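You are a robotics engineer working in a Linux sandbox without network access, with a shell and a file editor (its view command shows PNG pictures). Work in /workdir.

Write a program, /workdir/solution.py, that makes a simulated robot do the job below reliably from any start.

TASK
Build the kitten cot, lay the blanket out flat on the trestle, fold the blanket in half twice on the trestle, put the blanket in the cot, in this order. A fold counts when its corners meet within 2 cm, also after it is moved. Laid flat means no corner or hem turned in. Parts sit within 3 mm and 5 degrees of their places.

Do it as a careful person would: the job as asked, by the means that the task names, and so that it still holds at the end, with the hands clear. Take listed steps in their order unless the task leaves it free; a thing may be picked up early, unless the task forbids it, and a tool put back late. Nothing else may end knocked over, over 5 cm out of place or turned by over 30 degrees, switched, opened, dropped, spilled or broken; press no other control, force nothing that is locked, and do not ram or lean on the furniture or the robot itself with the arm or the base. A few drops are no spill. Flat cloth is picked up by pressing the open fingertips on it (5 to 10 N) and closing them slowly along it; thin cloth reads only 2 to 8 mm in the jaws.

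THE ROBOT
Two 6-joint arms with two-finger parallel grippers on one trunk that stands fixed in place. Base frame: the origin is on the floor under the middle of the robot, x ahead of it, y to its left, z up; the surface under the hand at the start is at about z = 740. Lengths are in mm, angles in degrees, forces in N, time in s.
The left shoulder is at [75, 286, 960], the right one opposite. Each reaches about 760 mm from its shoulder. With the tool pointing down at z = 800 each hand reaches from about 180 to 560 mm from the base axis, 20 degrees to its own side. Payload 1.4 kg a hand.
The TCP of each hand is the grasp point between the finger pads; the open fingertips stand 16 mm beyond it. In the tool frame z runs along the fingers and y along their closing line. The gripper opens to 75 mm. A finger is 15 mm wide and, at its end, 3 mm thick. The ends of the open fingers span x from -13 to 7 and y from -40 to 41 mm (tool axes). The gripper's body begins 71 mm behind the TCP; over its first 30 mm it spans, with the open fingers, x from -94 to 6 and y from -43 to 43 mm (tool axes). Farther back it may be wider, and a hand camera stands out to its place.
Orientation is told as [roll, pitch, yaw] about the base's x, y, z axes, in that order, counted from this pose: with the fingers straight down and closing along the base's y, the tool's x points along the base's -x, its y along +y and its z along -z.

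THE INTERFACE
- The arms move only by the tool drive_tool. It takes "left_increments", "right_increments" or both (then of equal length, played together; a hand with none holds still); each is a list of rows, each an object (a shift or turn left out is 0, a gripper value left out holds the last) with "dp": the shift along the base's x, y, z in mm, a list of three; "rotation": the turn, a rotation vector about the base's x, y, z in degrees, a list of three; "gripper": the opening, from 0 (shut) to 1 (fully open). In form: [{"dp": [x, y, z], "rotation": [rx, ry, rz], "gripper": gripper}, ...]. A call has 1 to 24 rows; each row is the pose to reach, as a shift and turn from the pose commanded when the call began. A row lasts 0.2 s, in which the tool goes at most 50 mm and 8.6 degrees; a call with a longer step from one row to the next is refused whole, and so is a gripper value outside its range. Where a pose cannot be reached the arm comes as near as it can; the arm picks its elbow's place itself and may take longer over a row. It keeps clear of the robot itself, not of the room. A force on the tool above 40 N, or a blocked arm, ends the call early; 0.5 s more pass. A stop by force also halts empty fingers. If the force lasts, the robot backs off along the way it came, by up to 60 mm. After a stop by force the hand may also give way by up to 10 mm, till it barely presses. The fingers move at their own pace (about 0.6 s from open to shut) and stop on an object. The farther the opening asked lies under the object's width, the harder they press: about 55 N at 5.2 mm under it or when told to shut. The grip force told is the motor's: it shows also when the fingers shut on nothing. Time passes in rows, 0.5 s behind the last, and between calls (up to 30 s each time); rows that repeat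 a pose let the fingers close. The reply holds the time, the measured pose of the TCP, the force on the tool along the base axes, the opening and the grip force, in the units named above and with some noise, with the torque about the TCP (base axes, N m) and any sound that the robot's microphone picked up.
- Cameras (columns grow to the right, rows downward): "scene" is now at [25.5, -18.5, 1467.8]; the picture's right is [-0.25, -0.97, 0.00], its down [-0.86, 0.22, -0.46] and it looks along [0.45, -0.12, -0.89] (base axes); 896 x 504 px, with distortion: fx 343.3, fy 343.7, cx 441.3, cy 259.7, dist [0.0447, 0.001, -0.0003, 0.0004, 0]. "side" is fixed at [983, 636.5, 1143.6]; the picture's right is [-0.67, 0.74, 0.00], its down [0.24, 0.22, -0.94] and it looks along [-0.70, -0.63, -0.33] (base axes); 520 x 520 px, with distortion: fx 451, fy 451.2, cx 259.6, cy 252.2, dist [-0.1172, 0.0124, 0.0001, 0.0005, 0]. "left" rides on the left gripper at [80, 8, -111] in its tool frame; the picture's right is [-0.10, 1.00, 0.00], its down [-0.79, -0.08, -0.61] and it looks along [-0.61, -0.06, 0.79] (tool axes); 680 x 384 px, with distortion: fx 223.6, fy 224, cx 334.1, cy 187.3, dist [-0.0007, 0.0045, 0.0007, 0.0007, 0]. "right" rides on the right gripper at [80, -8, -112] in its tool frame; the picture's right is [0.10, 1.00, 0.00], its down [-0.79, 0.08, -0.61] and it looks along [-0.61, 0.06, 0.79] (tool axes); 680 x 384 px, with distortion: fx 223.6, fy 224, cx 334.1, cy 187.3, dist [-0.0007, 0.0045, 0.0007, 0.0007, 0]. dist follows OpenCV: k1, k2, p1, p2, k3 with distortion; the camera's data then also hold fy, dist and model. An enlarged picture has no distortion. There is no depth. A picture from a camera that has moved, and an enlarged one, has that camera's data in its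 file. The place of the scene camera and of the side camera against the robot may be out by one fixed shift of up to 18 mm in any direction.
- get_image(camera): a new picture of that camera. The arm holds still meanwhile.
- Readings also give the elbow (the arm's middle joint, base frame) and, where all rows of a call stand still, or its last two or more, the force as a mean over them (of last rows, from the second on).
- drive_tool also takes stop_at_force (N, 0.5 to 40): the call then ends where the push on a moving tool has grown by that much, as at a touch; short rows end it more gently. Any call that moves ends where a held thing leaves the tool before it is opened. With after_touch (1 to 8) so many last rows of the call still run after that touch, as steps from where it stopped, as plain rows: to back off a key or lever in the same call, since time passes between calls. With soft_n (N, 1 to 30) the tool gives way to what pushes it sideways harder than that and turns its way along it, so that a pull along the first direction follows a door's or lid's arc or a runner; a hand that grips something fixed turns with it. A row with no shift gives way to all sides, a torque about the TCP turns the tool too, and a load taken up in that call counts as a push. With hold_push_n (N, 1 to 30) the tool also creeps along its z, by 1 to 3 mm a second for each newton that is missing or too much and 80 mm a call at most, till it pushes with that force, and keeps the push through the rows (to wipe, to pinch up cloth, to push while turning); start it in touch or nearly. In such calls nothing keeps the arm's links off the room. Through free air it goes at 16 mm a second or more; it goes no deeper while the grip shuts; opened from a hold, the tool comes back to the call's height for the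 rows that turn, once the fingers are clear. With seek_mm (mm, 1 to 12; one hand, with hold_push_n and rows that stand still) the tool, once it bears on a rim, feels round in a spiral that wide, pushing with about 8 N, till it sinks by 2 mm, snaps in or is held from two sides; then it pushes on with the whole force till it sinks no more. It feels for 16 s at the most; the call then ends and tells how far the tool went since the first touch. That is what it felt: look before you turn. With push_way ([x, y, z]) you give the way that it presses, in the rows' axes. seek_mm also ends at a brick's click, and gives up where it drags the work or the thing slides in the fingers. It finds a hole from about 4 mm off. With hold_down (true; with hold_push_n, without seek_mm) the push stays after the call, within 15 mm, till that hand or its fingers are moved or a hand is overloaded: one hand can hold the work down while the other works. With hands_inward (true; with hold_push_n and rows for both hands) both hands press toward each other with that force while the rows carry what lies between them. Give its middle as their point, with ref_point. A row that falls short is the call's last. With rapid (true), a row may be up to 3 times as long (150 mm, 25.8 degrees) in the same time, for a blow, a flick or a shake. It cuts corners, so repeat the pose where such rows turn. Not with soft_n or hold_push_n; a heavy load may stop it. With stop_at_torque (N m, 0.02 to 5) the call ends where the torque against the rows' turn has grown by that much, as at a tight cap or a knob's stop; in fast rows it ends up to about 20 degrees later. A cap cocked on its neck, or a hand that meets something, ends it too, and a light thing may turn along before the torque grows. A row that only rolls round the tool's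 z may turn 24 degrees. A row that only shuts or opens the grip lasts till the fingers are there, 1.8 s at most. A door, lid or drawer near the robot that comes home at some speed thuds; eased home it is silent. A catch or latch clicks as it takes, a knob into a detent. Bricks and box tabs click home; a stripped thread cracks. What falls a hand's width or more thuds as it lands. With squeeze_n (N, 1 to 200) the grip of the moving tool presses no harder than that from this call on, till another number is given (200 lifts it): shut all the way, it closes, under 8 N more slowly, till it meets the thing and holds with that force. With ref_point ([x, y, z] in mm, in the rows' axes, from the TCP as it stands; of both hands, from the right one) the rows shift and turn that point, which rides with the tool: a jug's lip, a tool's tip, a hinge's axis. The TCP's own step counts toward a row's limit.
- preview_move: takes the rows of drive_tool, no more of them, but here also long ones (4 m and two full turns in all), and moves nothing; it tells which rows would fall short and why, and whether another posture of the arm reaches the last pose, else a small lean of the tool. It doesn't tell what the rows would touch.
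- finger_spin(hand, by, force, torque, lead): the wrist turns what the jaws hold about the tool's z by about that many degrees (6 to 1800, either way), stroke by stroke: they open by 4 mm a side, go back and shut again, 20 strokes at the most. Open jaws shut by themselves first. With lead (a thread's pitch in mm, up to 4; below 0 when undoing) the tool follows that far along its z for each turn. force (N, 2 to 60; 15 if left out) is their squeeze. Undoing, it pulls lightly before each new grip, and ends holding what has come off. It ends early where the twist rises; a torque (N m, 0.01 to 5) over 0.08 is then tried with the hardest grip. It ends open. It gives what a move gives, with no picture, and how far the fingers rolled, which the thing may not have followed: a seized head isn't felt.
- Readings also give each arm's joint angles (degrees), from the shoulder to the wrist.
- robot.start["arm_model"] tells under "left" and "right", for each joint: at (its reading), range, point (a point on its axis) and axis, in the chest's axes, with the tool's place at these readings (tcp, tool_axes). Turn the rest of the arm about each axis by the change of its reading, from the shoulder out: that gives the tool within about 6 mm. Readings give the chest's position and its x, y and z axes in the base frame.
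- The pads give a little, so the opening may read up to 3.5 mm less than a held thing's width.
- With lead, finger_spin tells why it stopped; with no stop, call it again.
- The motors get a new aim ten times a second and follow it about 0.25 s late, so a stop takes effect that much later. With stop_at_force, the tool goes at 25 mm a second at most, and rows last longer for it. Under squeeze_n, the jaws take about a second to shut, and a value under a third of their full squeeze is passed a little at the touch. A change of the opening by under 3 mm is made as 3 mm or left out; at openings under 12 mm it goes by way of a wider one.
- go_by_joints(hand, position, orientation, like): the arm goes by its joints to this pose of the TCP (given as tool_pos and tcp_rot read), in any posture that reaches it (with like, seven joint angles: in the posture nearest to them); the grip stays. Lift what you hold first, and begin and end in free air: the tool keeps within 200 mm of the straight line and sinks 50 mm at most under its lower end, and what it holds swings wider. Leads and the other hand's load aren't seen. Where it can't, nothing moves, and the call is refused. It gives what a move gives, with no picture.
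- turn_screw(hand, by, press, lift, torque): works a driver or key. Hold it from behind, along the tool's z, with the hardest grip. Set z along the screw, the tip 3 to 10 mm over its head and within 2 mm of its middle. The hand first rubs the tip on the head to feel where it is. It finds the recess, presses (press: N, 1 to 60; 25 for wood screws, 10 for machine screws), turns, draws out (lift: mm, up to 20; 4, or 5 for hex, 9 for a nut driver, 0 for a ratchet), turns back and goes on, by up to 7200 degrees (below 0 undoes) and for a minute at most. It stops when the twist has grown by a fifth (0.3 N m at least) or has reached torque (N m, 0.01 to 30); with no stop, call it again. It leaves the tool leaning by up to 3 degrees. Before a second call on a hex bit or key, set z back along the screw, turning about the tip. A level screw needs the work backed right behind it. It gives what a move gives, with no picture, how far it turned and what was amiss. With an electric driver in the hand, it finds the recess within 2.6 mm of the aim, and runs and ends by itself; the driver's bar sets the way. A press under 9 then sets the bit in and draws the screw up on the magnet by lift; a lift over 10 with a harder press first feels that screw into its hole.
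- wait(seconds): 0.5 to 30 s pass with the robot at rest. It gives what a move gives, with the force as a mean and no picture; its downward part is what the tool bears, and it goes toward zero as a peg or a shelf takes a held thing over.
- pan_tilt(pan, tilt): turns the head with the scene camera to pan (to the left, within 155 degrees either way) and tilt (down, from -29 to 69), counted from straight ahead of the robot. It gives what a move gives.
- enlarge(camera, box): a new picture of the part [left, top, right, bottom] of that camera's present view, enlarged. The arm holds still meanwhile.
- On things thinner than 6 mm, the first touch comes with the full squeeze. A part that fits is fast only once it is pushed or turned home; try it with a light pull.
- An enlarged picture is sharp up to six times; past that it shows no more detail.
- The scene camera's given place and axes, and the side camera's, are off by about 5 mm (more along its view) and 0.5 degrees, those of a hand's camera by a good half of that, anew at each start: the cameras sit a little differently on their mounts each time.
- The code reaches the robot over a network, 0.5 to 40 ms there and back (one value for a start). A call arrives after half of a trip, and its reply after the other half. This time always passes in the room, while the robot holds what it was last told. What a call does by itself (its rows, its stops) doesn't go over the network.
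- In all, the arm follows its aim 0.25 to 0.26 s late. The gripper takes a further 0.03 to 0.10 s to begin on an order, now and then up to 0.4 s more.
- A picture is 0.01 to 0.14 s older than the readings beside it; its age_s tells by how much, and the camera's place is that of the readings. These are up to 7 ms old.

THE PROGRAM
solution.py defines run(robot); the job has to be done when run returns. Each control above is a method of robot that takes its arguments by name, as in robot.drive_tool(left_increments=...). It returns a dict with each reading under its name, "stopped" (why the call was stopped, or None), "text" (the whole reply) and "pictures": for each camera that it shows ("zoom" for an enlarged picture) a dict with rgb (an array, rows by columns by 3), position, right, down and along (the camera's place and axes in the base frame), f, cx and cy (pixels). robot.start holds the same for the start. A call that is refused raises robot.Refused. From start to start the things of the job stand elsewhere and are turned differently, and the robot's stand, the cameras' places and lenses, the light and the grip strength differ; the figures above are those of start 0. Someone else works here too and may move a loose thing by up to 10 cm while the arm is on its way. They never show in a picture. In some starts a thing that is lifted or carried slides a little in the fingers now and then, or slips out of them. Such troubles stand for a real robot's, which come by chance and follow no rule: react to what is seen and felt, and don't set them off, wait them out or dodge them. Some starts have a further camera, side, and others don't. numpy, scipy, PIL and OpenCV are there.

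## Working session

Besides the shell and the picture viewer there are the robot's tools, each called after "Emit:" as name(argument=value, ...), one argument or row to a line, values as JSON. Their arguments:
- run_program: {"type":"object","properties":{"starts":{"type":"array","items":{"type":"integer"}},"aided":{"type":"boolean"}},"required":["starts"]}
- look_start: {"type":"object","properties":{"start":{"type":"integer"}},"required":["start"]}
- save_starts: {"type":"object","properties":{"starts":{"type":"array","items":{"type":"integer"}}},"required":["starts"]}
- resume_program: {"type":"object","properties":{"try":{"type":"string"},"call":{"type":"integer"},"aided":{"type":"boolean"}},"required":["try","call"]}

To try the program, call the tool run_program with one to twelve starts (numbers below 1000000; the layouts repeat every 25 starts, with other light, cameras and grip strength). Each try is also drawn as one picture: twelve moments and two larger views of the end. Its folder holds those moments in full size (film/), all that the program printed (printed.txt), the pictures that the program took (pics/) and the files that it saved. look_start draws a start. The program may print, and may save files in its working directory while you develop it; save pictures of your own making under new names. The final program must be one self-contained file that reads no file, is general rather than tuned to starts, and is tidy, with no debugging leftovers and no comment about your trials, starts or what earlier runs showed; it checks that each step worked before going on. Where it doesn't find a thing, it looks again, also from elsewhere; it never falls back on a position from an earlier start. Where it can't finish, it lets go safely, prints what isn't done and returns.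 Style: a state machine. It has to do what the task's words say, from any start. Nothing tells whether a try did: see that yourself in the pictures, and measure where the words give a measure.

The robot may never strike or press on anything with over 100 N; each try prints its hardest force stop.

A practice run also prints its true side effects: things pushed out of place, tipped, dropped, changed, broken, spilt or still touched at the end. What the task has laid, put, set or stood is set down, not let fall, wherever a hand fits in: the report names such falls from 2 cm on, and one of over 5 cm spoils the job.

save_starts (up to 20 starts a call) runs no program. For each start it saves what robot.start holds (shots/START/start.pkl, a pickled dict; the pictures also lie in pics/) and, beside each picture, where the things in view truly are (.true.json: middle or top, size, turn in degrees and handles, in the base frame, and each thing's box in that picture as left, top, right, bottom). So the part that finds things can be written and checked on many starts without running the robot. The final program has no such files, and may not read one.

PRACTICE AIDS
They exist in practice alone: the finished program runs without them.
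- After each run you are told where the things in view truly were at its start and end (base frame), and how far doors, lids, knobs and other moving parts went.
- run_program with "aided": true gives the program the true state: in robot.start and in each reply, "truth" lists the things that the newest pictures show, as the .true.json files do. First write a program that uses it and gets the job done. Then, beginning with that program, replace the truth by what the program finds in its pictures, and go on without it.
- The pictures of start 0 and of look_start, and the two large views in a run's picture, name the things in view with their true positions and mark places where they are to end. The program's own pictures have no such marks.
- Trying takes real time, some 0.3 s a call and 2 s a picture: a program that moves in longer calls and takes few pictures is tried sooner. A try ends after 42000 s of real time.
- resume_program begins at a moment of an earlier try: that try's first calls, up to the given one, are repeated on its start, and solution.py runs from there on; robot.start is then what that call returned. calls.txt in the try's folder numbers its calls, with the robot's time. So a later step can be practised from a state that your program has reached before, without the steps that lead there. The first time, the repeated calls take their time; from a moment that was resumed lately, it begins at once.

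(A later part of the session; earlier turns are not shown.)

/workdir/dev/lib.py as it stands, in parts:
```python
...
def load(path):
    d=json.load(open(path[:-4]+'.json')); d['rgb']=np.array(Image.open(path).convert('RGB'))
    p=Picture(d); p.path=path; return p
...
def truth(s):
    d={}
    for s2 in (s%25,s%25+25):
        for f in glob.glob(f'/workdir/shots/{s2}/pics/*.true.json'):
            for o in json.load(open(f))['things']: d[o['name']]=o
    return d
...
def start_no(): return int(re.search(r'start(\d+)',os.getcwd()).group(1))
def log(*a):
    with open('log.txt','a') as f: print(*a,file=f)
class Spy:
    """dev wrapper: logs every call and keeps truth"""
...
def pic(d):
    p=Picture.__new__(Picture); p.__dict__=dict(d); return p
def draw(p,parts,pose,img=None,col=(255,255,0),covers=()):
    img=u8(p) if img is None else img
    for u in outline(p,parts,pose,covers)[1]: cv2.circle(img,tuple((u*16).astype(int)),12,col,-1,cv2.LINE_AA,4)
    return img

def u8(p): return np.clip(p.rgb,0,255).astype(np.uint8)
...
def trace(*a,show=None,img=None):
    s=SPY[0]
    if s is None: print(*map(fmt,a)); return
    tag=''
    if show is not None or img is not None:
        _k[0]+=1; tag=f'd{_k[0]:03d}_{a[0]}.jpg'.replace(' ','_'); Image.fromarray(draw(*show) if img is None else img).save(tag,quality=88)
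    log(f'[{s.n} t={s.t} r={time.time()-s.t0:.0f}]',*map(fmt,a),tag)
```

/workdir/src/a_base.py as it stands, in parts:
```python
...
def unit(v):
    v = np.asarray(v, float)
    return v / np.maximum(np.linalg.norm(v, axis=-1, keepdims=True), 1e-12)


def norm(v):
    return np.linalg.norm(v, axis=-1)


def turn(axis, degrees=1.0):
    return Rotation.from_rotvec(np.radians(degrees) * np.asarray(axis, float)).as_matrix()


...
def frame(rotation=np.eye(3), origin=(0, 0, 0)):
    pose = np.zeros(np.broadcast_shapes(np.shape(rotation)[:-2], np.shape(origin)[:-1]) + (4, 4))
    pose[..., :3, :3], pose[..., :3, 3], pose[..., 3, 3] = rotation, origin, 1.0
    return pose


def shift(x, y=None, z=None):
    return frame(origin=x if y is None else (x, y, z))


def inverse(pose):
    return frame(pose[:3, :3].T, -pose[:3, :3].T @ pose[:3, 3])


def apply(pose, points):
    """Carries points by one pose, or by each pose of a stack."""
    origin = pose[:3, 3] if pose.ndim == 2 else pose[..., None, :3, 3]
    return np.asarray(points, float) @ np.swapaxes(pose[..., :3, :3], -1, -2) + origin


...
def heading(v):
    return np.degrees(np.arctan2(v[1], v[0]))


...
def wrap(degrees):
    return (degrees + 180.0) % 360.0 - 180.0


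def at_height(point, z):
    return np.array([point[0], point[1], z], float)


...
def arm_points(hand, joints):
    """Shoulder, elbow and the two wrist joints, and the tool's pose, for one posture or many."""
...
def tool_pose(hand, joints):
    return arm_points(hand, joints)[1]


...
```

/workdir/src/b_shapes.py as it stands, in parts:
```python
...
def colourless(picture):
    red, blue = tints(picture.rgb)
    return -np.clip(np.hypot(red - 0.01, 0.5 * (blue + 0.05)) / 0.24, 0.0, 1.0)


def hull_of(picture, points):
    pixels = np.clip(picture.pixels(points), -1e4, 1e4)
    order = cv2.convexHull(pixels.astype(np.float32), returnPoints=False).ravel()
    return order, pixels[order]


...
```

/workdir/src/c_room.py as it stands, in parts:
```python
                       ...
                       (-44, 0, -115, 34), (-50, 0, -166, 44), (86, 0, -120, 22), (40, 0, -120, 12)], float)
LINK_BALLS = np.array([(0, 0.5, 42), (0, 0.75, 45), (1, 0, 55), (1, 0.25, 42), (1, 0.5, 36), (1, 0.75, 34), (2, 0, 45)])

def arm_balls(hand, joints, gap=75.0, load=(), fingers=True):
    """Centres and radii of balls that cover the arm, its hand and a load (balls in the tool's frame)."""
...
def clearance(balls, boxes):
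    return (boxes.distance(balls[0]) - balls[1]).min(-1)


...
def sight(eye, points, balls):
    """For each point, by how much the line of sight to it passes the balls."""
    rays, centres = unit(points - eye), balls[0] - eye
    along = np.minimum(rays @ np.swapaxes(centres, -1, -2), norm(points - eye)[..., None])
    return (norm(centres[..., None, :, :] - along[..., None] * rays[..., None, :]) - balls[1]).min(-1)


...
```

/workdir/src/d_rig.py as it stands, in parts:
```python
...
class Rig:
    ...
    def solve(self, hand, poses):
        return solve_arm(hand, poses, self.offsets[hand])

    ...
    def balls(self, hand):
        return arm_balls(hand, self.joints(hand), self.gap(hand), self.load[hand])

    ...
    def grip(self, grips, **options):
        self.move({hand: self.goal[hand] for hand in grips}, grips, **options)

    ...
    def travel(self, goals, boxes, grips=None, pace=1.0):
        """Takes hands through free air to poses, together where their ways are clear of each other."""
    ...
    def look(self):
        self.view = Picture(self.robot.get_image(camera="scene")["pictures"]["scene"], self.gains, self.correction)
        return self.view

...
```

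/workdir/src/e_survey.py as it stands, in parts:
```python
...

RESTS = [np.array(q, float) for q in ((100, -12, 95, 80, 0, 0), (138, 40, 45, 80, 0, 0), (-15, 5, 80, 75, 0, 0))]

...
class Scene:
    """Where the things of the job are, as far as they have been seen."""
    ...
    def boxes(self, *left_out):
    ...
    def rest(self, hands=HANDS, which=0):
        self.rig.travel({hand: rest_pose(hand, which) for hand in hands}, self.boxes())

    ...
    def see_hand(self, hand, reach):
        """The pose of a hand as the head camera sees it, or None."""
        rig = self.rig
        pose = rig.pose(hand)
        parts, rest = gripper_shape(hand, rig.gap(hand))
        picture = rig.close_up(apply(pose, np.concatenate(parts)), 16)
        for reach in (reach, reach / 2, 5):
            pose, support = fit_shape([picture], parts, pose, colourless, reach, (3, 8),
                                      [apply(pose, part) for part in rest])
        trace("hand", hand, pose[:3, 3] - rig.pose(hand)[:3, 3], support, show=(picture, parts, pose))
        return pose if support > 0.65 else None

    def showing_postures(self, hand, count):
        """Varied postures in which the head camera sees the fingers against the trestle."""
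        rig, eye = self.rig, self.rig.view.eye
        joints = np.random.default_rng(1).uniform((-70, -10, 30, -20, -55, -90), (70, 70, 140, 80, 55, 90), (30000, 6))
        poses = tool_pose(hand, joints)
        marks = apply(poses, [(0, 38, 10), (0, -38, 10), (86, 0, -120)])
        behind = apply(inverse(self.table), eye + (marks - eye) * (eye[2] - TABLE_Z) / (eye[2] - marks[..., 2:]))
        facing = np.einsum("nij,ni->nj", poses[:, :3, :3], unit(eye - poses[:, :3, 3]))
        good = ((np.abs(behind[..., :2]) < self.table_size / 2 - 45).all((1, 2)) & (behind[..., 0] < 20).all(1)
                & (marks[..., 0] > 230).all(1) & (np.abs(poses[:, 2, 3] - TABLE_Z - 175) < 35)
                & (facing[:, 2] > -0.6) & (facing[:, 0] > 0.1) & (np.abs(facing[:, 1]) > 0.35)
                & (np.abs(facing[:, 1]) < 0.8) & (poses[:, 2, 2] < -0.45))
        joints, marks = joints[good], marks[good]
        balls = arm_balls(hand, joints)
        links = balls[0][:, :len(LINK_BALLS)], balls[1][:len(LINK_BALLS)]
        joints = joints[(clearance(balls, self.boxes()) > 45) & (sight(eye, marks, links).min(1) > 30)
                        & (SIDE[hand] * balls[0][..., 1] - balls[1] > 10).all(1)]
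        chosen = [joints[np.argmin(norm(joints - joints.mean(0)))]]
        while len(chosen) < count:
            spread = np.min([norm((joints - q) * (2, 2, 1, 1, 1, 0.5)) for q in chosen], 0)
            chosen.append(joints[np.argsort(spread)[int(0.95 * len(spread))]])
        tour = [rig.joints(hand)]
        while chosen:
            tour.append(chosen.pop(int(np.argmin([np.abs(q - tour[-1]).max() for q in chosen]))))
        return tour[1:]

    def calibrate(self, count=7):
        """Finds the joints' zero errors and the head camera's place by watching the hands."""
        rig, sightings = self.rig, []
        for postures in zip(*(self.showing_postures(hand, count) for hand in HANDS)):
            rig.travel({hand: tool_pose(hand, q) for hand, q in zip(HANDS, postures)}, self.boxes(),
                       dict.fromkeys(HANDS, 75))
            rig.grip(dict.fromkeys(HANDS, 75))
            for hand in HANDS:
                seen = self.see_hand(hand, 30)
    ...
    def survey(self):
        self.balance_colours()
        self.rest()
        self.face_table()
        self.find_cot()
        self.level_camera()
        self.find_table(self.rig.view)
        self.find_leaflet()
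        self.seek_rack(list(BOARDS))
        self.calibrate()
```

View /tmp/m.png

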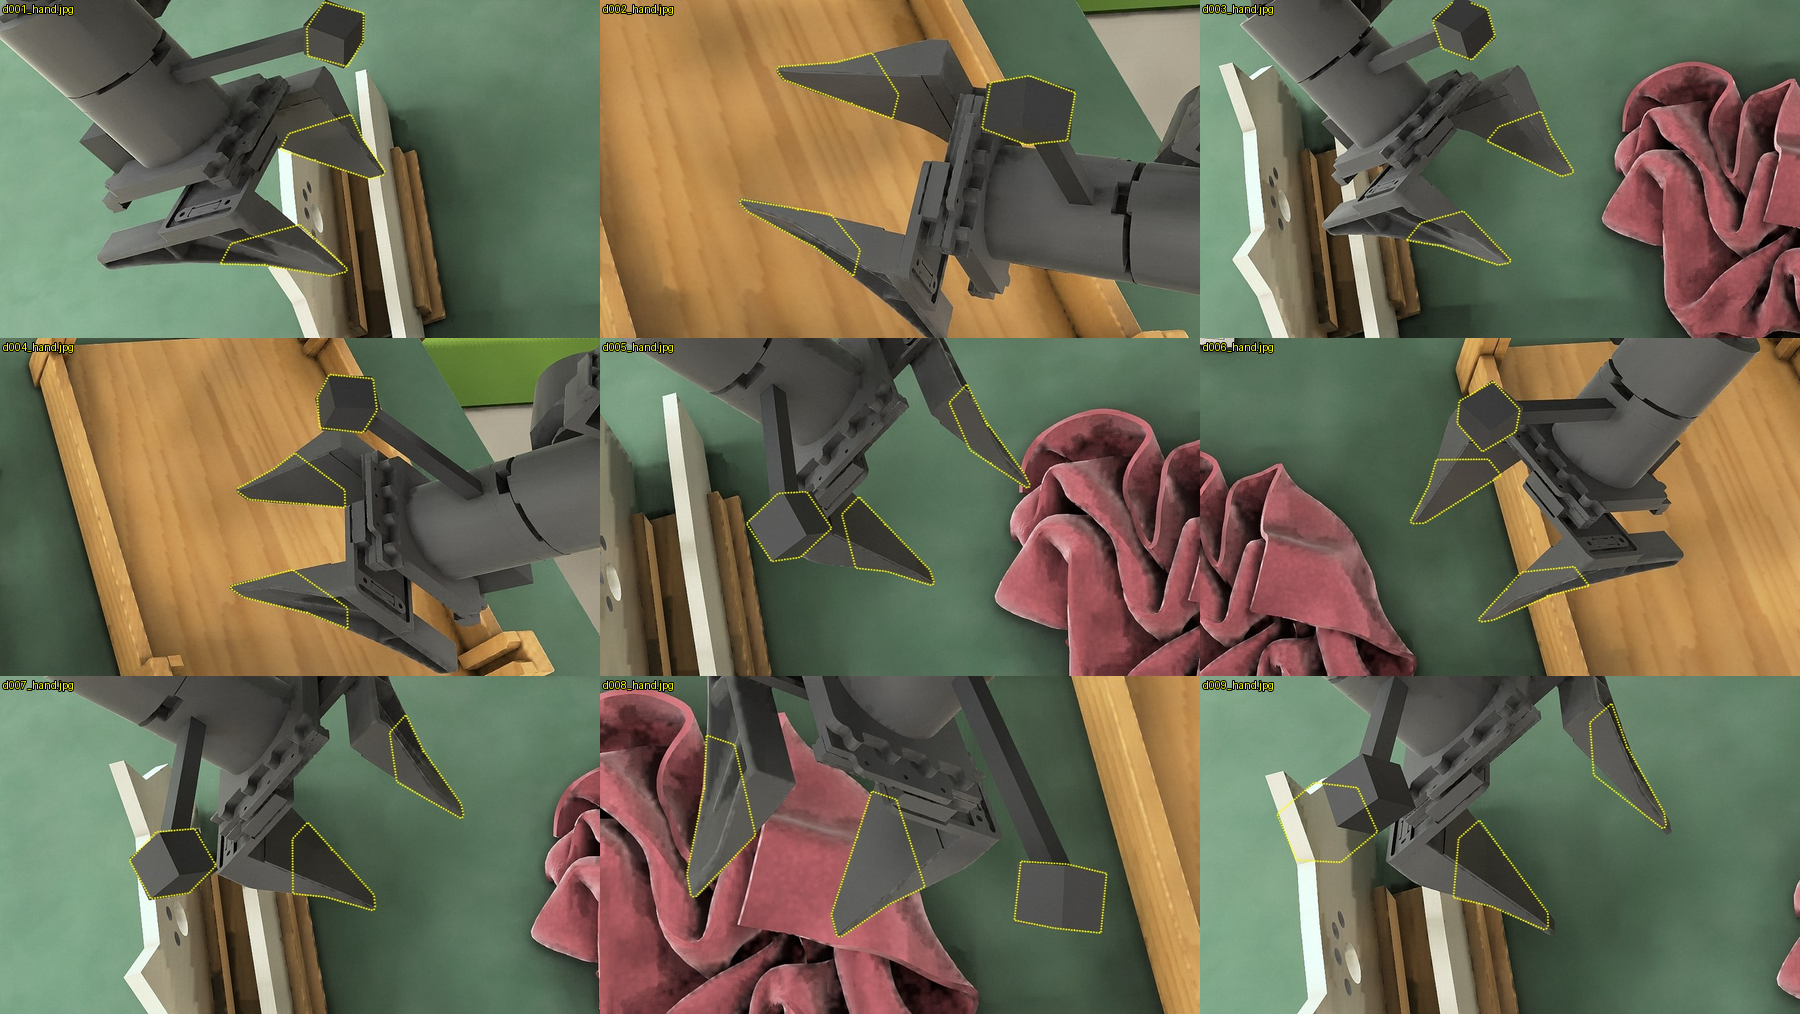

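```bash
cd /workdir && mkdir -p bak && cp -r src bak/src_a && python - <<'E'
import re
p='src/b_shapes.py'; s=open(p).read()
s=s.replace('''def hull_of(''','''def dark_grey(picture):
    plain, light = colourless(picture), cv2.GaussianBlur(picture.rgb[..., 1], (0, 0), 0.8)
    level = np.percentile(light[plain >= np.percentile(plain, 85)], 50)
    return np.minimum(plain, -np.clip((light / level - 1.4) / 0.8, 0.0, 1.0))


def hull_of(''')
open(p,'w').write(s)
p='src/e_survey.py'; s=open(p).read()
s=s.replace("pose, colourless, reach, (3, 8),","pose, dark_grey, reach, (3, 8),")
a=s.index('    def showing_postures'); b=s.index('    def calibrate')
s=s[:a]+'''    def showing_postures(self, hand, count):
        """Varied postures over the work in which the head camera sees the fingers and the hand's camera."""
        rig, eye, rng = self.rig, self.rig.view.eye, np.random.default_rng(1)
        spots = apply(self.table, rng.uniform((-330, -480, 100), (60, 420, 230), (40000, 3)))
        turns = Rotation.from_euler("xyz", rng.uniform(-1, 1, (len(spots), 3)) * (50, 60, 130), True).as_matrix()
        poses = frame(turns @ DOWN, spots)
        joints, slack = rig.solve(hand, poses)
        joints, poses = joints[slack > 12], poses[slack > 12]
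        marks = apply(poses, HAND_MARKS)
        behind = eye + (marks - eye) * (eye[2] - TABLE_Z) / (eye[2] - marks[..., 2:])
        facing = np.einsum("nij,ni->nj", poses[:, :3, :3], unit(eye - poses[:, :3, 3]))
        centres, radii = arm_balls(hand, joints, fingers=False)
        joints = joints[(np.abs(apply(inverse(self.table), behind)[..., :2]) < self.table_size / 2 - 40).all((1, 2))
                        & ((behind[..., 0] > 240) | (np.abs(behind[..., 1]) > 620)).all(1)
                        & (facing[:, 2] > -0.75) & (np.abs(facing[:, 1]) < 0.75)
                        & (sight(eye, behind, (centres[:, :-2], radii[:-2])).min(1) > 22)
                        & (sight(eye, behind, rig.balls(OTHER[hand])).min(1) > 30)
                        & (clearance(arm_balls(hand, joints), self.boxes()) > 40)]
        spread = np.c_[joints[:, 3:] * (1, 1, 0.5), tool_pose(hand, joints)[:, :3, 3] / 3]
        chosen = [np.argmin(norm(spread - spread.mean(0)))]
        while len(chosen) < count:
            nearest = np.min([norm(spread - spread[i]) for i in chosen], 0)
            chosen.append(np.argsort(nearest)[int(0.97 * len(nearest))])
        trace("postures", hand, len(joints))
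        tour = [rig.joints(hand)]
        while chosen:
            tour.append(joints[chosen.pop(int(np.argmin(np.abs(joints[chosen] - tour[-1]).max(1))))])
        return tour[1:]

'''+s[b:]
s=s.replace('''RESTS = [''','''HAND_MARKS = np.array([(0, 38, 0), (0, -38, 0), (86, 0, -120)], float)
RESTS = [''')
s=s.replace("        self.calibrate()\n","")
open(p,'w').write(s)
p='src/c_room.py'; s=open(p).read()
s=s.replace("LINK_BALLS = np.array([(0, 0.5, 42),","LINK_BALLS = np.array([(0, 0.25, 38), (0, 0.5, 42),")
open(p,'w').write(s)
E
cat > solution.py <<'E'
import sys; sys.path.insert(0,'/workdir/dev')
from lib import *
import traceback
def run(robot):
  try:
    robot=Spy(robot); g=Rig(robot); sc=Scene(g); T=truth(start_no())
    sc.survey()
    log('ERR cot',sc.cot[:3,3]-at_height(T['cot']['top'],740),'rack',sc.rack[:3,3]-at_height(T['board rack']['centre'],740),round(wrap(heading(sc.rack[:3,0])-T['board rack']['yaw']),1),'table',sc.table[:3,3]-T['trestle']['top'],sc.table_size)
    sc.rest(); v=g.look(); im=u8(v)
    for P,c in sc.boxes().items: draw(v,[c],P,im)
    trace('all',img=im)
    S=[]
    for hand in HANDS:
        for q in sc.showing_postures(hand,14):
            g.travel({hand:tool_pose(hand,q)},sc.boxes(),{hand:75}); g.grip({hand:75})
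            seen=sc.see_hand(hand,30)
            S.append((hand,g.joints(hand),seen,q,robot.n))
        sc.rest([hand])
    pickle.dump({k:v for k,v in sc.__dict__.items() if k!='rig'}|{'view':v.__dict__,'S':S,'corr':g.correction,'gains':g.gains},open('scene.pkl','wb'))
  except Exception: log(traceback.format_exc())
E
```

```text
(no output)
```

Emit:
run_program(
  starts=[0,3,23,19,8,10,31,43],
)

```text
start 0: the program ran to its end; ended at 119 s after 97 calls; force stops 0; side effects: none; picture: runs/009_start0/film.png
truly, at the start (base frame, mm): headboard middle [354.0, 291.0, 820.0], turned 15.0 degrees; footboard middle [367.0, 243.0, 781.0], turned 15.0 degrees; blanket middle [349.0, -56.0, 763.0], its own corners [[323.0, 18.0, 747.0], [434.0, 46.0, 752.0], [327.0, -59.0, 794.0], [191.0, -143.0, 743.0]], 22% lying open; trestle top [530.0, 0.0, 740.0], turned -90.0 degrees; cot top [385.0, -420.0, 768.0], turned -90.0 degrees; board rack middle [361.0, 267.0, 753.0], turned 15.0 degrees; kitten cot middle [385.0, -420.0, 782.0], turned -90.0 degrees
truly, at the end (base frame, mm): headboard middle [354.0, 291.0, 820.0], turned 15.0 degrees; footboard middle [367.0, 243.0, 781.0], turned 15.0 degrees; blanket middle [349.0, -57.0, 763.0], its own corners [[323.0, 18.0, 747.0], [434.0, 46.0, 752.0], [327.0, -69.0, 793.0], [191.0, -143.0, 743.0]], 23% lying open; trestle top [530.0, 0.0, 740.0], turned -90.0 degrees; cot top [385.0, -420.0, 768.0], turned -90.0 degrees

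start 3: the program ran to its end; ended at 132 s after 105 calls; force stops 0; side effects: none; picture: runs/009_start3/film.png
truly, at the start (base frame, mm): headboard middle [54.0, 610.0, 820.0], turned 55.0 degrees; footboard middle [95.0, 582.0, 781.0], turned 55.0 degrees; blanket middle [456.0, 299.0, 764.0], its own corners [[376.0, 302.0, 744.0], [440.0, 431.0, 755.0], [455.0, 276.0, 803.0], [408.0, 129.0, 743.0]], 23% lying open; trestle top [481.0, 410.0, 740.0], turned -45.0 degrees; cot top [675.0, 11.0, 768.0], turned -45.0 degrees; board rack middle [75.0, 596.0, 753.0], turned 55.0 degrees
truly, at the end (base frame, mm): headboard middle [54.0, 610.0, 820.0], turned 55.0 degrees; footboard middle [95.0, 582.0, 781.0], turned 55.0 degrees; blanket middle [456.0, 299.0, 764.0], its own corners [[376.0, 302.0, 744.0], [440.0, 431.0, 755.0], [455.0, 276.0, 803.0], [408.0, 129.0, 743.0]], 23% lying open; trestle top [481.0, 410.0, 740.0], turned -45.0 degrees; cot top [675.0, 11.0, 768.0], turned -45.0 degrees; board rack middle [75.0, 596.0, 753.0], turned 55.0 degrees

start 23: the program ran to its end; ended at 118 s after 97 calls; force stops 0; side effects: none; picture: runs/009_start23/film.png
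truly, at the start (base frame, mm): headboard middle [428.0, 280.0, 820.0], turned 13.0 degrees; footboard middle [440.0, 231.0, 781.0], turned 13.0 degrees; blanket middle [448.0, -188.0, 764.0], its own corners [[390.0, -128.0, 745.0], [510.0, -71.0, 749.0], [404.0, -243.0, 792.0], [285.0, -266.0, 746.0]], 23% lying open; trestle top [530.0, -150.0, 740.0], turned -90.0 degrees; cot top [385.0, -570.0, 768.0], turned -90.0 degrees; board rack middle [434.0, 256.0, 753.0], turned 13.0 degrees; kitten cot middle [385.0, -570.0, 782.0], turned -90.0 degrees; cot leaflet middle [660.0, -123.0, 873.0], turned -97.0 degrees
truly, at the end (base frame, mm): headboard middle [428.0, 280.0, 820.0], turned 13.0 degrees; footboard middle [440.0, 231.0, 781.0], turned 13.0 degrees; blanket middle [448.0, -188.0, 764.0], its own corners [[390.0, -128.0, 745.0], [510.0, -71.0, 749.0], [404.0, -243.0, 792.0], [285.0, -266.0, 746.0]], 23% lying open; cot top [385.0, -570.0, 768.0], turned -90.0 degrees

start 19: the program ran to its end; ended at 115 s after 97 calls; force stops 0; side effects: none; picture: runs/009_start19/film.png
truly, at the start (base frame, mm): headboard middle [404.0, 193.0, 820.0], turned -30.0 degrees; footboard middle [379.0, 150.0, 781.0], turned -30.0 degrees; blanket middle [399.0, -301.0, 765.0], its own corners [[341.0, -238.0, 743.0], [469.0, -193.0, 751.0], [357.0, -332.0, 790.0], [229.0, -377.0, 746.0]], 21% lying open; trestle top [580.0, -250.0, 740.0], turned -90.0 degrees; cot top [435.0, -670.0, 768.0], turned -90.0 degrees; board rack middle [392.0, 171.0, 753.0], turned -30.0 degrees
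truly, at the end (base frame, mm): headboard middle [404.0, 193.0, 820.0], turned -30.0 degrees; footboard middle [379.0, 150.0, 781.0], turned -30.0 degrees; blanket middle [356.0, -285.0, 763.0], its own corners [[290.0, -265.0, 743.0], [297.0, -153.0, 747.0], [359.0, -328.0, 788.0], [226.0, -377.0, 745.0]], 27% lying open; trestle top [580.0, -250.0, 740.0], turned -90.0 degrees; cot top [435.0, -670.0, 768.0], turned -90.0 degrees

start 8: the program ran to its end; ended at 16 s after 13 calls; force stops 0; side effects: none; picture: runs/009_start8/film.png
truly, at the start (base frame, mm): headboard middle [212.0, 636.0, 820.0], turned 16.0 degrees; footboard middle [226.0, 588.0, 781.0], turned 16.0 degrees; blanket middle [431.0, 316.0, 764.0], its own corners [[363.0, 369.0, 744.0], [430.0, 450.0, 755.0], [425.0, 296.0, 790.0], [357.0, 157.0, 743.0]], 23% lying open; trestle top [516.0, 375.0, 740.0], turned -45.0 degrees; cot top [711.0, -25.0, 768.0], turned -45.0 degrees; board rack middle [219.0, 612.0, 753.0], turned 16.0 degrees
truly, at the end (base frame, mm): headboard middle [212.0, 636.0, 820.0], turned 16.0 degrees; footboard middle [226.0, 588.0, 781.0], turned 16.0 degrees; blanket middle [431.0, 316.0, 764.0], its own corners [[363.0, 369.0, 744.0], [430.0, 450.0, 755.0], [425.0, 296.0, 790.0], [357.0, 157.0, 743.0]], 23% lying open; trestle top [516.0, 375.0, 740.0], turned -45.0 degrees; cot top [711.0, -25.0, 768.0], turned -45.0 degrees

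start 10: the program ran to its end; ended at 116 s after 96 calls; force stops 0; side effects: none; picture: runs/009_start10/film.png
truly, at the start (base frame, mm): headboard middle [463.0, 463.0, 820.0], turned -6.0 degrees; footboard middle [457.0, 413.0, 781.0], turned -6.0 degrees; blanket middle [383.0, -77.0, 764.0], its own corners [[328.0, -23.0, 744.0], [468.0, 27.0, 755.0], [359.0, -96.0, 789.0], [228.0, -168.0, 743.0]], 23% lying open; trestle top [530.0, 0.0, 740.0], turned -90.0 degrees; cot top [385.0, -420.0, 768.0], turned -90.0 degrees; board rack middle [460.0, 438.0, 753.0], turned -6.0 degrees; kitten cot middle [385.0, -420.0, 782.0], turned -90.0 degrees
truly, at the end (base frame, mm): headboard middle [463.0, 463.0, 820.0], turned -6.0 degrees; footboard middle [457.0, 413.0, 781.0], turned -6.0 degrees; blanket middle [383.0, -77.0, 764.0], its own corners [[328.0, -23.0, 744.0], [468.0, 27.0, 755.0], [359.0, -96.0, 789.0], [228.0, -168.0, 743.0]], 23% lying open; trestle top [530.0, 0.0, 740.0], turned -90.0 degrees; cot top [385.0, -420.0, 768.0], turned -90.0 degrees

start 31: the program ran to its end; ended at 108 s after 99 calls; force stops 0; side effects: none; picture: runs/009_start31/film.png
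truly, at the start (base frame, mm): headboard middle [177.0, 576.0, 820.0], turned 63.0 degrees; footboard middle [221.0, 554.0, 781.0], turned 63.0 degrees; blanket middle [398.0, 297.0, 765.0], its own corners [[327.0, 335.0, 743.0], [440.0, 432.0, 743.0], [369.0, 291.0, 801.0], [271.0, 157.0, 743.0]], 22% lying open; trestle top [516.0, 375.0, 740.0], turned -45.0 degrees; cot top [711.0, -25.0, 768.0], turned -45.0 degrees; board rack middle [199.0, 565.0, 753.0], turned 63.0 degrees
truly, at the end (base frame, mm): headboard middle [177.0, 576.0, 820.0], turned 63.0 degrees; footboard middle [221.0, 554.0, 781.0], turned 63.0 degrees; blanket middle [398.0, 297.0, 765.0], its own corners [[327.0, 335.0, 743.0], [440.0, 432.0, 743.0], [369.0, 291.0, 801.0], [271.0, 157.0, 743.0]], 22% lying open; trestle top [516.0, 375.0, 740.0], turned -45.0 degrees; cot top [711.0, -25.0, 768.0], turned -45.0 degrees; board rack middle [199.0, 565.0, 753.0], turned 63.0 degrees

start 43: the program ran to its end; ended at 115 s after 97 calls; force stops 0; side effects: none; picture: runs/009_start43/film.png
truly, at the start (base frame, mm): headboard middle [534.0, 410.0, 820.0], turned -5.0 degrees; footboard middle [529.0, 360.0, 781.0], turned -5.0 degrees; blanket middle [435.0, -99.0, 764.0], its own corners [[366.0, -48.0, 747.0], [493.0, 24.0, 754.0], [411.0, -156.0, 803.0], [278.0, -197.0, 743.0]], 23% lying open; trestle top [580.0, -50.0, 740.0], turned -90.0 degrees; cot top [435.0, -470.0, 768.0], turned -90.0 degrees; board rack middle [532.0, 385.0, 753.0], turned -5.0 degrees; kitten cot middle [435.0, -470.0, 782.0], turned -90.0 degrees
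truly, at the end (base frame, mm): headboard middle [534.0, 410.0, 820.0], turned -5.0 degrees; footboard middle [529.0, 360.0, 781.0], turned -5.0 degrees; blanket middle [435.0, -99.0, 764.0], its own corners [[366.0, -48.0, 747.0], [493.0, 24.0, 754.0], [411.0, -156.0, 803.0], [278.0, -197.0, 743.0]], 23% lying open; trestle top [580.0, -50.0, 740.0], turned -90.0 degrees; cot top [435.0, -470.0, 768.0], turned -90.0 degrees
```

```bash
cd /workdir && for s in 0 3 23 19 8 10 31 43; do echo == $s; grep -v "hand " runs/009_start$s/log.txt | tail -8; grep "hand " runs/009_start$s/log.txt | awk '{printf "%s ", $(NF-1)}'; echo; done
```

```text
== 0
[6 t=5.4 r=9] cot [ 394.7 -419.7  753.3] -89.85 0.94 
[6 t=5.4 r=9] leaflet [660.2 133.7 740. ] -101.02 0.80 
[7 t=5.4 r=10] rack [366.  268.2 741.2] 15.04 0.48 0.73 
ERR cot [4.5 2.3 0. ] rack [5.  1.2 1.2] 0.0 table [5.5 4.5 0. ] [ 759.6 1396.3]
[9 t=7.3 r=12] all d001_all.jpg
[9 t=7.3 r=13] postures left 263 
[53 t=64.5 r=93] postures right 447 
0.92 0.82 0.72 0.55 0.72 0.71 0.85 0.87 0.94 0.86 0.76 0.87 0.93 0.92 0.73 0.79 0.71 0.51 0.75 0.75 0.77 0.79 0.80 0.91 0.91 0.96 0.81 0.82 
== 3
[6 t=5.7 r=9] leaflet [506. 489. 740.] -56.83 0.79 
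[7 t=5.7 r=10] rack [ 17.8 521.6 740. ] 80.91 0.10 0.05 
[10 t=9.4 r=14] rack [ 71.  595.5 740.3] 55.07 0.19 0.45 
[14 t=15.8 r=22] rack [ 70.4 594.2 741.5] 55.04 0.25 0.59 
ERR cot [-7.4 -5.7  0. ] rack [-4.6 -1.8  1.5] 0.0 table [ 60.9 -78.3   0. ] [ 757.2 1195.6]
[16 t=20.0 r=26] all d001_all.jpg
[16 t=20.0 r=27] postures left 384 
[61 t=79.2 r=89] postures right 32 
0.53 0.77 0.87 0.90 0.88 0.76 0.81 0.84 0.80 0.87 0.78 0.77 0.89 0.92 0.77 0.74 0.80 0.88 0.91 0.79 0.70 0.84 0.91 0.96 0.79 0.67 0.87 0.87 
== 23
[6 t=5.0 r=9] cot [ 384.2 -561.2  752.5] -89.53 0.79 
[6 t=5.0 r=9] leaflet [ 574.  -103.5  740. ] -96.72 0.72 
[7 t=5.0 r=10] rack [429.7 263.9 740.9] 13.64 0.52 0.75 
ERR cot [0.4 8.6 0. ] rack [-4.3  7.9  0.9] 0.6 table [14.8 11.2  0. ] [ 721.  1395.3]
[9 t=7.0 r=12] all d001_all.jpg
[9 t=7.0 r=13] postures left 213 
[53 t=62.4 r=71] postures right 513 
0.82 0.65 0.76 0.92 0.82 0.86 0.75 0.75 0.73 0.79 0.89 0.82 0.84 0.87 0.79 0.79 0.74 0.77 0.83 0.64 0.82 0.78 0.91 0.82 0.85 0.90 0.81 0.89 
== 19
[6 t=4.9 r=8] cot [ 432.4 -670.   749.5] -90.01 0.72 
[6 t=4.9 r=8] leaflet [ 679.8 -154.4  740. ] -72.36 0.77 
[7 t=4.9 r=10] rack [390.9 176.8 743.8] -30.48 0.77 0.70 
ERR cot [-3.1  7.2  0. ] rack [-1.1  5.8  3.8] -0.5 table [-4.  11.5  0. ] [ 764.2 1394.4]
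[9 t=6.7 r=11] all d001_all.jpg
[9 t=6.7 r=12] postures left 103 
[53 t=59.5 r=72] postures right 520 
0.95 0.79 0.73 0.88 0.85 0.85 0.84 0.81 0.90 0.91 0.86 0.92 0.86 0.88 0.90 0.89 0.78 0.77 0.90 0.93 0.95 0.77 0.69 0.82 0.79 0.96 0.78 0.87 
== 8
    ~~~~~~~~~^^
  File "/workdir/src/e_survey.py", line 254, in survey
    self.seek_rack(list(BOARDS))
    ~~~~~~~~~~~~~~^^^^^^^^^^^^^^
  File "/workdir/src/e_survey.py", line 169, in seek_rack
    raise Trouble("the boards are not in sight")
lib.Trouble: the boards are not in sight


== 10
[6 t=4.9 r=8] cot [ 384.6 -423.1  748.2] -90.11 0.93 
[6 t=4.9 r=8] leaflet [628.5 110.4 740. ] -75.56 0.76 
[7 t=4.9 r=10] rack [455.8 435.9 743.2] -6.71 0.71 0.81 
ERR cot [-6.8  1.   0. ] rack [-4.2 -2.1  3.2] -0.7 table [-7.6  2.6  0. ] [ 758.1 1395.6]
[9 t=6.8 r=11] all d001_all.jpg
[9 t=6.8 r=12] postures left 404 
[52 t=59.1 r=69] postures right 418 
0.79 0.91 0.83 0.89 0.74 0.74 0.82 0.88 0.83 0.97 0.80 0.74 0.89 0.79 0.88 0.85 0.72 0.79 0.79 0.76 0.79 0.74 0.93 0.79 0.91 0.92 0.75 0.92 
== 31
[6 t=5.0 r=8] cot [711.1 -29.7 744.1] -45.28 0.95 
[6 t=5.0 r=8] leaflet [605.8 422.2 740. ] -28.99 0.77 
[7 t=5.0 r=10] rack [557.  660.8 740.2] -125.21 0.00 0.14 
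[10 t=8.5 r=14] rack [200.8 564.8 739.7] 62.40 0.65 0.66 
ERR cot [-5.1 -6.   0. ] rack [ 1.8 -0.2 -0.3] -0.6 table [ 47.3 -60.1   0. ] [ 757.7 1247. ]
[12 t=11.4 r=17] all d001_all.jpg
[12 t=11.4 r=17] postures left 377 
[55 t=60.3 r=71] postures right 32 
0.85 0.72 0.79 0.75 0.93 0.77 0.78 0.89 0.88 0.90 0.85 0.81 0.80 0.66 0.76 0.85 0.86 0.65 0.88 0.76 0.78 0.85 0.73 0.90 0.94 0.83 0.89 0.86 
== 43
[6 t=4.9 r=8] cot [ 437.4 -469.2  747.7] -89.96 0.97 
[6 t=4.9 r=8] leaflet [639.3 -73.2 740. ] -82.79 0.74 
[7 t=4.9 r=10] rack [529.9 383.2 742.2] -4.82 0.64 0.80 
ERR cot [-2.8 -1.3  0. ] rack [-2.1 -1.8  2.2] 0.2 table [-3.5  1.3  0. ] [ 762.1 1396.9]
[9 t=6.8 r=11] all d001_all.jpg
[9 t=6.8 r=12] postures left 397 
[52 t=60.5 r=68] postures right 486 
0.72 0.85 0.85 0.81 0.83 0.95 0.83 0.77 0.70 0.90 0.86 0.88 0.87 0.86 0.90 0.75 0.70 0.65 0.77 0.74 0.77 0.90 0.85 0.93 0.90 0.88 0.85 0.94 
```

View /workdir/runs/009_start19/film.png

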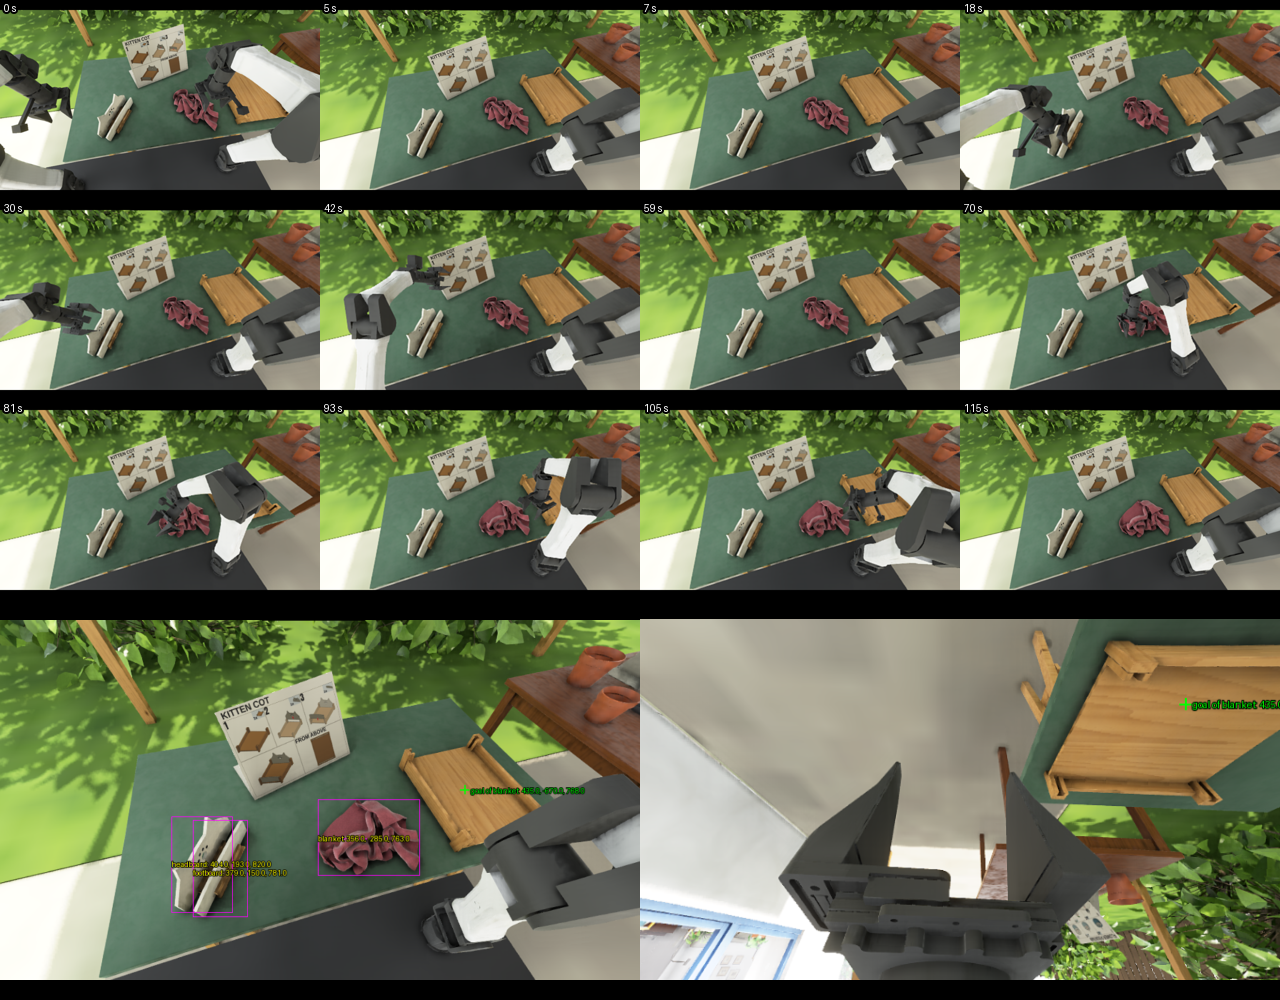

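```bash
cd /workdir && cat > /tmp/cal.py <<'E'
import sys; sys.path.insert(0,'/workdir/dev')
from lib import *
np.set_printoptions(precision=2)
D={s:pickle.load(open(f'runs/009_start{s}/scene.pkl','rb')) for s in (0,3,23,19,10,31,43)}
def grav(hand,q):
    pts,P=arm_points(hand,q); 
    def pot(q):
        pts,P=arm_points(hand,q)
        com=apply(P,[(-40,0,-110)])[...,0,:]
        return 9.81e-3*(1.2*(pts[...,0,2]+pts[...,1,2])/2+0.9*(pts[...,1,2]+pts[...,2,2])/2+0.45*(pts[...,2,2]*.3+pts[...,3,2]*.7)+0.9*com[...,2])
    return -(pot(q+0.01*np.eye(6))-pot(q))/np.radians(0.01)
def fit(d,S,cube=True,flex=np.zeros(6),show=False,test=None):
    eye=pic(d['view']).eye
    def cc(x): return shift(eye+x[15:18])@frame(turn(x[12:15]))@shift(-eye)
    def errs(x,S):
        out=[];C=cc(x)
        for k,h in enumerate(HANDS):
            s=[a for a in S if a[0]==h]
            q=np.array([a[1]+flex*a[5] for a in s])+x[6*k:6*k+6]
            pts=apply(C@np.array([a[2] for a in s]),HAND_MARKS)
            M=HAND_MARKS.copy(); M[2]+=x[18+3*k:21+3*k]
            e=apply(tool_pose(h,q),M)-pts; r=unit(pts-eye); al=(e*r).sum(-1,keepdims=True)
            out.append(np.concatenate([e-r*al,al],-1))
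        return np.concatenate(out)
    def m(x):
        return np.r_[(errs(x,S)*(1,1,1,.25)).ravel()/1.5,x[:12]/2.5,x[12:15]/(.15,.15,.4),x[15:18]/8,x[18:]/(3 if cube else .01),((cc(x)@d['cot'])[2,3]-740)/1.0]
    f=optimize.least_squares(m,np.zeros(24)); return f.x,errs(f.x,test or S),cc(f.x)
for s,d in D.items(): d['S']=[a+(grav(a[0],a[1]),) for a in d['S'] if a[2] is not None]
if __name__=='__main__':
  for cube in (0,1):
    for s,d in D.items():
        x,e,C=fit(d,d['S'],cube); T=truth(s)
        print(s,x[:6],x[6:12],x[12:15],x[18:] if cube else '','lat',np.sqrt((e[...,:3]**2).sum(-1).mean(0)),'al',e[...,3].mean(0).round(1),e[...,3].std(0).round(1))
        print('     cot',(C@d['cot'])[:3,3]-at_height(T['cot']['top'],740),'rack',(C@d['rack'])[:3,3]-at_height(T['board rack']['centre'],740))
E
python /tmp/cal.py
```

```text
0 [ 3.24  2.41 -0.4   6.42 -0.18 -0.35] [ 2.48  0.32  0.01 -0.83 -0.14 -1.26] [-0.26  0.24  2.6 ]  lat [2.9  2.89 2.65] al [0.9 1.1 2. ] [4.3 4.3 3.8]
     cot [ 7.18 16.02 -1.94] rack [-23.48  13.13  -3.64]
3 [ 1.54  0.06  0.45  3.35 -1.79  1.97] [ 1.6  -0.21  0.2   0.97 -2.    2.38] [ 0.06 -0.05  1.52]  lat [1.72 1.74 1.31] al [0.2 0.3 1.1] [3.3 3.3 2.8]
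     cot [-8.98  7.99 -0.97] rack [-21.61  -4.17   0.58]
23 [-0.8   0.55 -0.61  2.06  0.36  0.49] [-0.96  0.42  0.16  3.11  0.37  1.36] [-0.11  0.16 -1.21]  lat [1.71 1.67 1.27] al [0.3 0.3 1.2] [3.3 3.4 2.7]
     cot [-17.07  -3.36  -0.9 ] rack [-4.44 -5.16 -1.66]
19 [ 0.78  0.22  0.34  0.79 -3.04  1.54] [-0.01  0.24  0.34  1.5  -1.02  5.11] [-0.3   0.16 -0.11]  lat [1.47 1.55 1.37] al [1.  0.9 2. ] [2.6 2.8 2.5]
     cot [-9.85 -4.51 -0.37] rack [-6.32 -5.85 -0.84]
10 [-1.52  0.62 -0.64  1.21  0.38  3.19] [-1.17  0.77  0.16  3.83 -1.38  1.59] [-0.07  0.2  -1.17]  lat [1.79 1.71 1.48] al [0.7 0.7 1.8] [4.2 4.  3.7]
     cot [-21.06  -8.44  -0.69] rack [ -0.94 -13.38   1.22]
31 [ 0.61  0.51 -0.33  3.06  0.25  0.64] [ 0.17 -0.21  0.67  1.34  0.7  -0.6 ] [ 0.21 -0.01  0.95]  lat [1.64 1.55 1.26] al [1.2 1.2 2. ] [3.5 3.6 3.3]
     cot [-9.66  6.69 -1.53] rack [-12.62   4.1    0.21]
43 [-1.24  0.3   0.07 -2.62 -1.05 -2.17] [-1.74  0.48  0.22  1.18 -0.09 -0.8 ] [-0.34  0.07 -1.65]  lat [1.65 1.52 1.62] al [ 0.1 -0.   1.3] [3.7 3.7 2.6]
     cot [-12.42 -10.49  -2.26] rack [ 12.93 -14.14  -5.3 ]
0 [ 3.23  2.41 -0.48  6.65 -0.07  0.55] [ 2.53  0.36  0.01 -0.92 -0.26 -1.75] [-0.27  0.23  2.62] [-0.32  2.89  0.21  0.15 -1.55 -1.42] lat [2.92 2.74 2.48] al [0.9 1.4 2.1] [4.1 4.2 3.8]
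     cot [ 7.25 16.05 -1.73] rack [-23.61  13.13  -3.52]
3 [ 1.52  0.11  0.4   3.43 -1.72  2.35] [ 1.6  -0.19  0.1   1.19 -2.04  1.99] [ 0.06 -0.05  1.49] [ 0.58  1.38 -0.29  0.12 -1.44  0.27] lat [1.64 1.71 1.23] al [0.2 0.3 1.1] [3.4 3.3 2.9]
     cot [-9.17  7.84 -1.03] rack [-21.56  -4.05   0.52]
23 [-0.83  0.6  -0.64  2.07  0.48  0.84] [-0.95  0.45  0.12  3.13  0.3   0.94] [-0.1   0.15 -1.21] [ 0.38  1.07 -0.79  0.46 -1.35 -0.33] lat [1.67 1.63 1.12] al [0.6 0.6 1.3] [3.3 3.4 2.6]
     cot [-17.2   -3.29  -0.91] rack [-4.54 -5.1  -1.61]
19 [ 0.76  0.24  0.34  0.78 -2.97  1.8 ] [ 0.    0.27  0.31  1.53 -1.09  4.72] [-0.3   0.18 -0.11] [ 0.05  0.69 -0.57  0.36 -1.28 -0.46] lat [1.5  1.49 1.26] al [1.3 1.2 2. ] [2.6 2.8 2.5]
     cot [-10.02  -4.51  -0.32] rack [-6.41 -5.84 -0.75]
10 [-1.58  0.59 -0.5   0.97  0.55  3.5 ] [-1.19  0.84  0.1   3.91 -1.43  1.24] [-0.07  0.18 -1.2 ] [-0.39  0.61 -0.93  0.91 -1.45 -0.29] lat [1.79 1.62 1.28] al [1.1 1.  1.8] [4.2 4.  3.6]
     cot [-21.25  -8.56  -0.7 ] rack [ -0.79 -13.53   1.12]
31 [ 0.59  0.52 -0.32  3.04  0.38  1.08] [ 0.13 -0.16  0.54  1.56  0.95 -0.69] [ 0.2  -0.03  0.93] [ 0.17  1.44 -0.6   0.13 -0.65  1.25] lat [1.57 1.53 1.18] al [1.  1.1 2.1] [3.5 3.7 3.4]
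     cot [-9.79  6.66 -1.46] rack [-12.54   4.26   0.03]
43 [-1.24  0.34  0.04 -2.66 -0.97 -1.8 ] [-1.69  0.48  0.22  1.1  -0.22 -1.29] [-0.33  0.07 -1.63] [ 0.78  1.09 -1.04  0.21 -1.61 -1.19] lat [1.67 1.46 1.36] al [0.7 0.6 1.3] [3.7 3.7 2.4]
     cot [-12.27 -10.37  -2.  ] rack [ 12.74 -13.98  -4.85]
```

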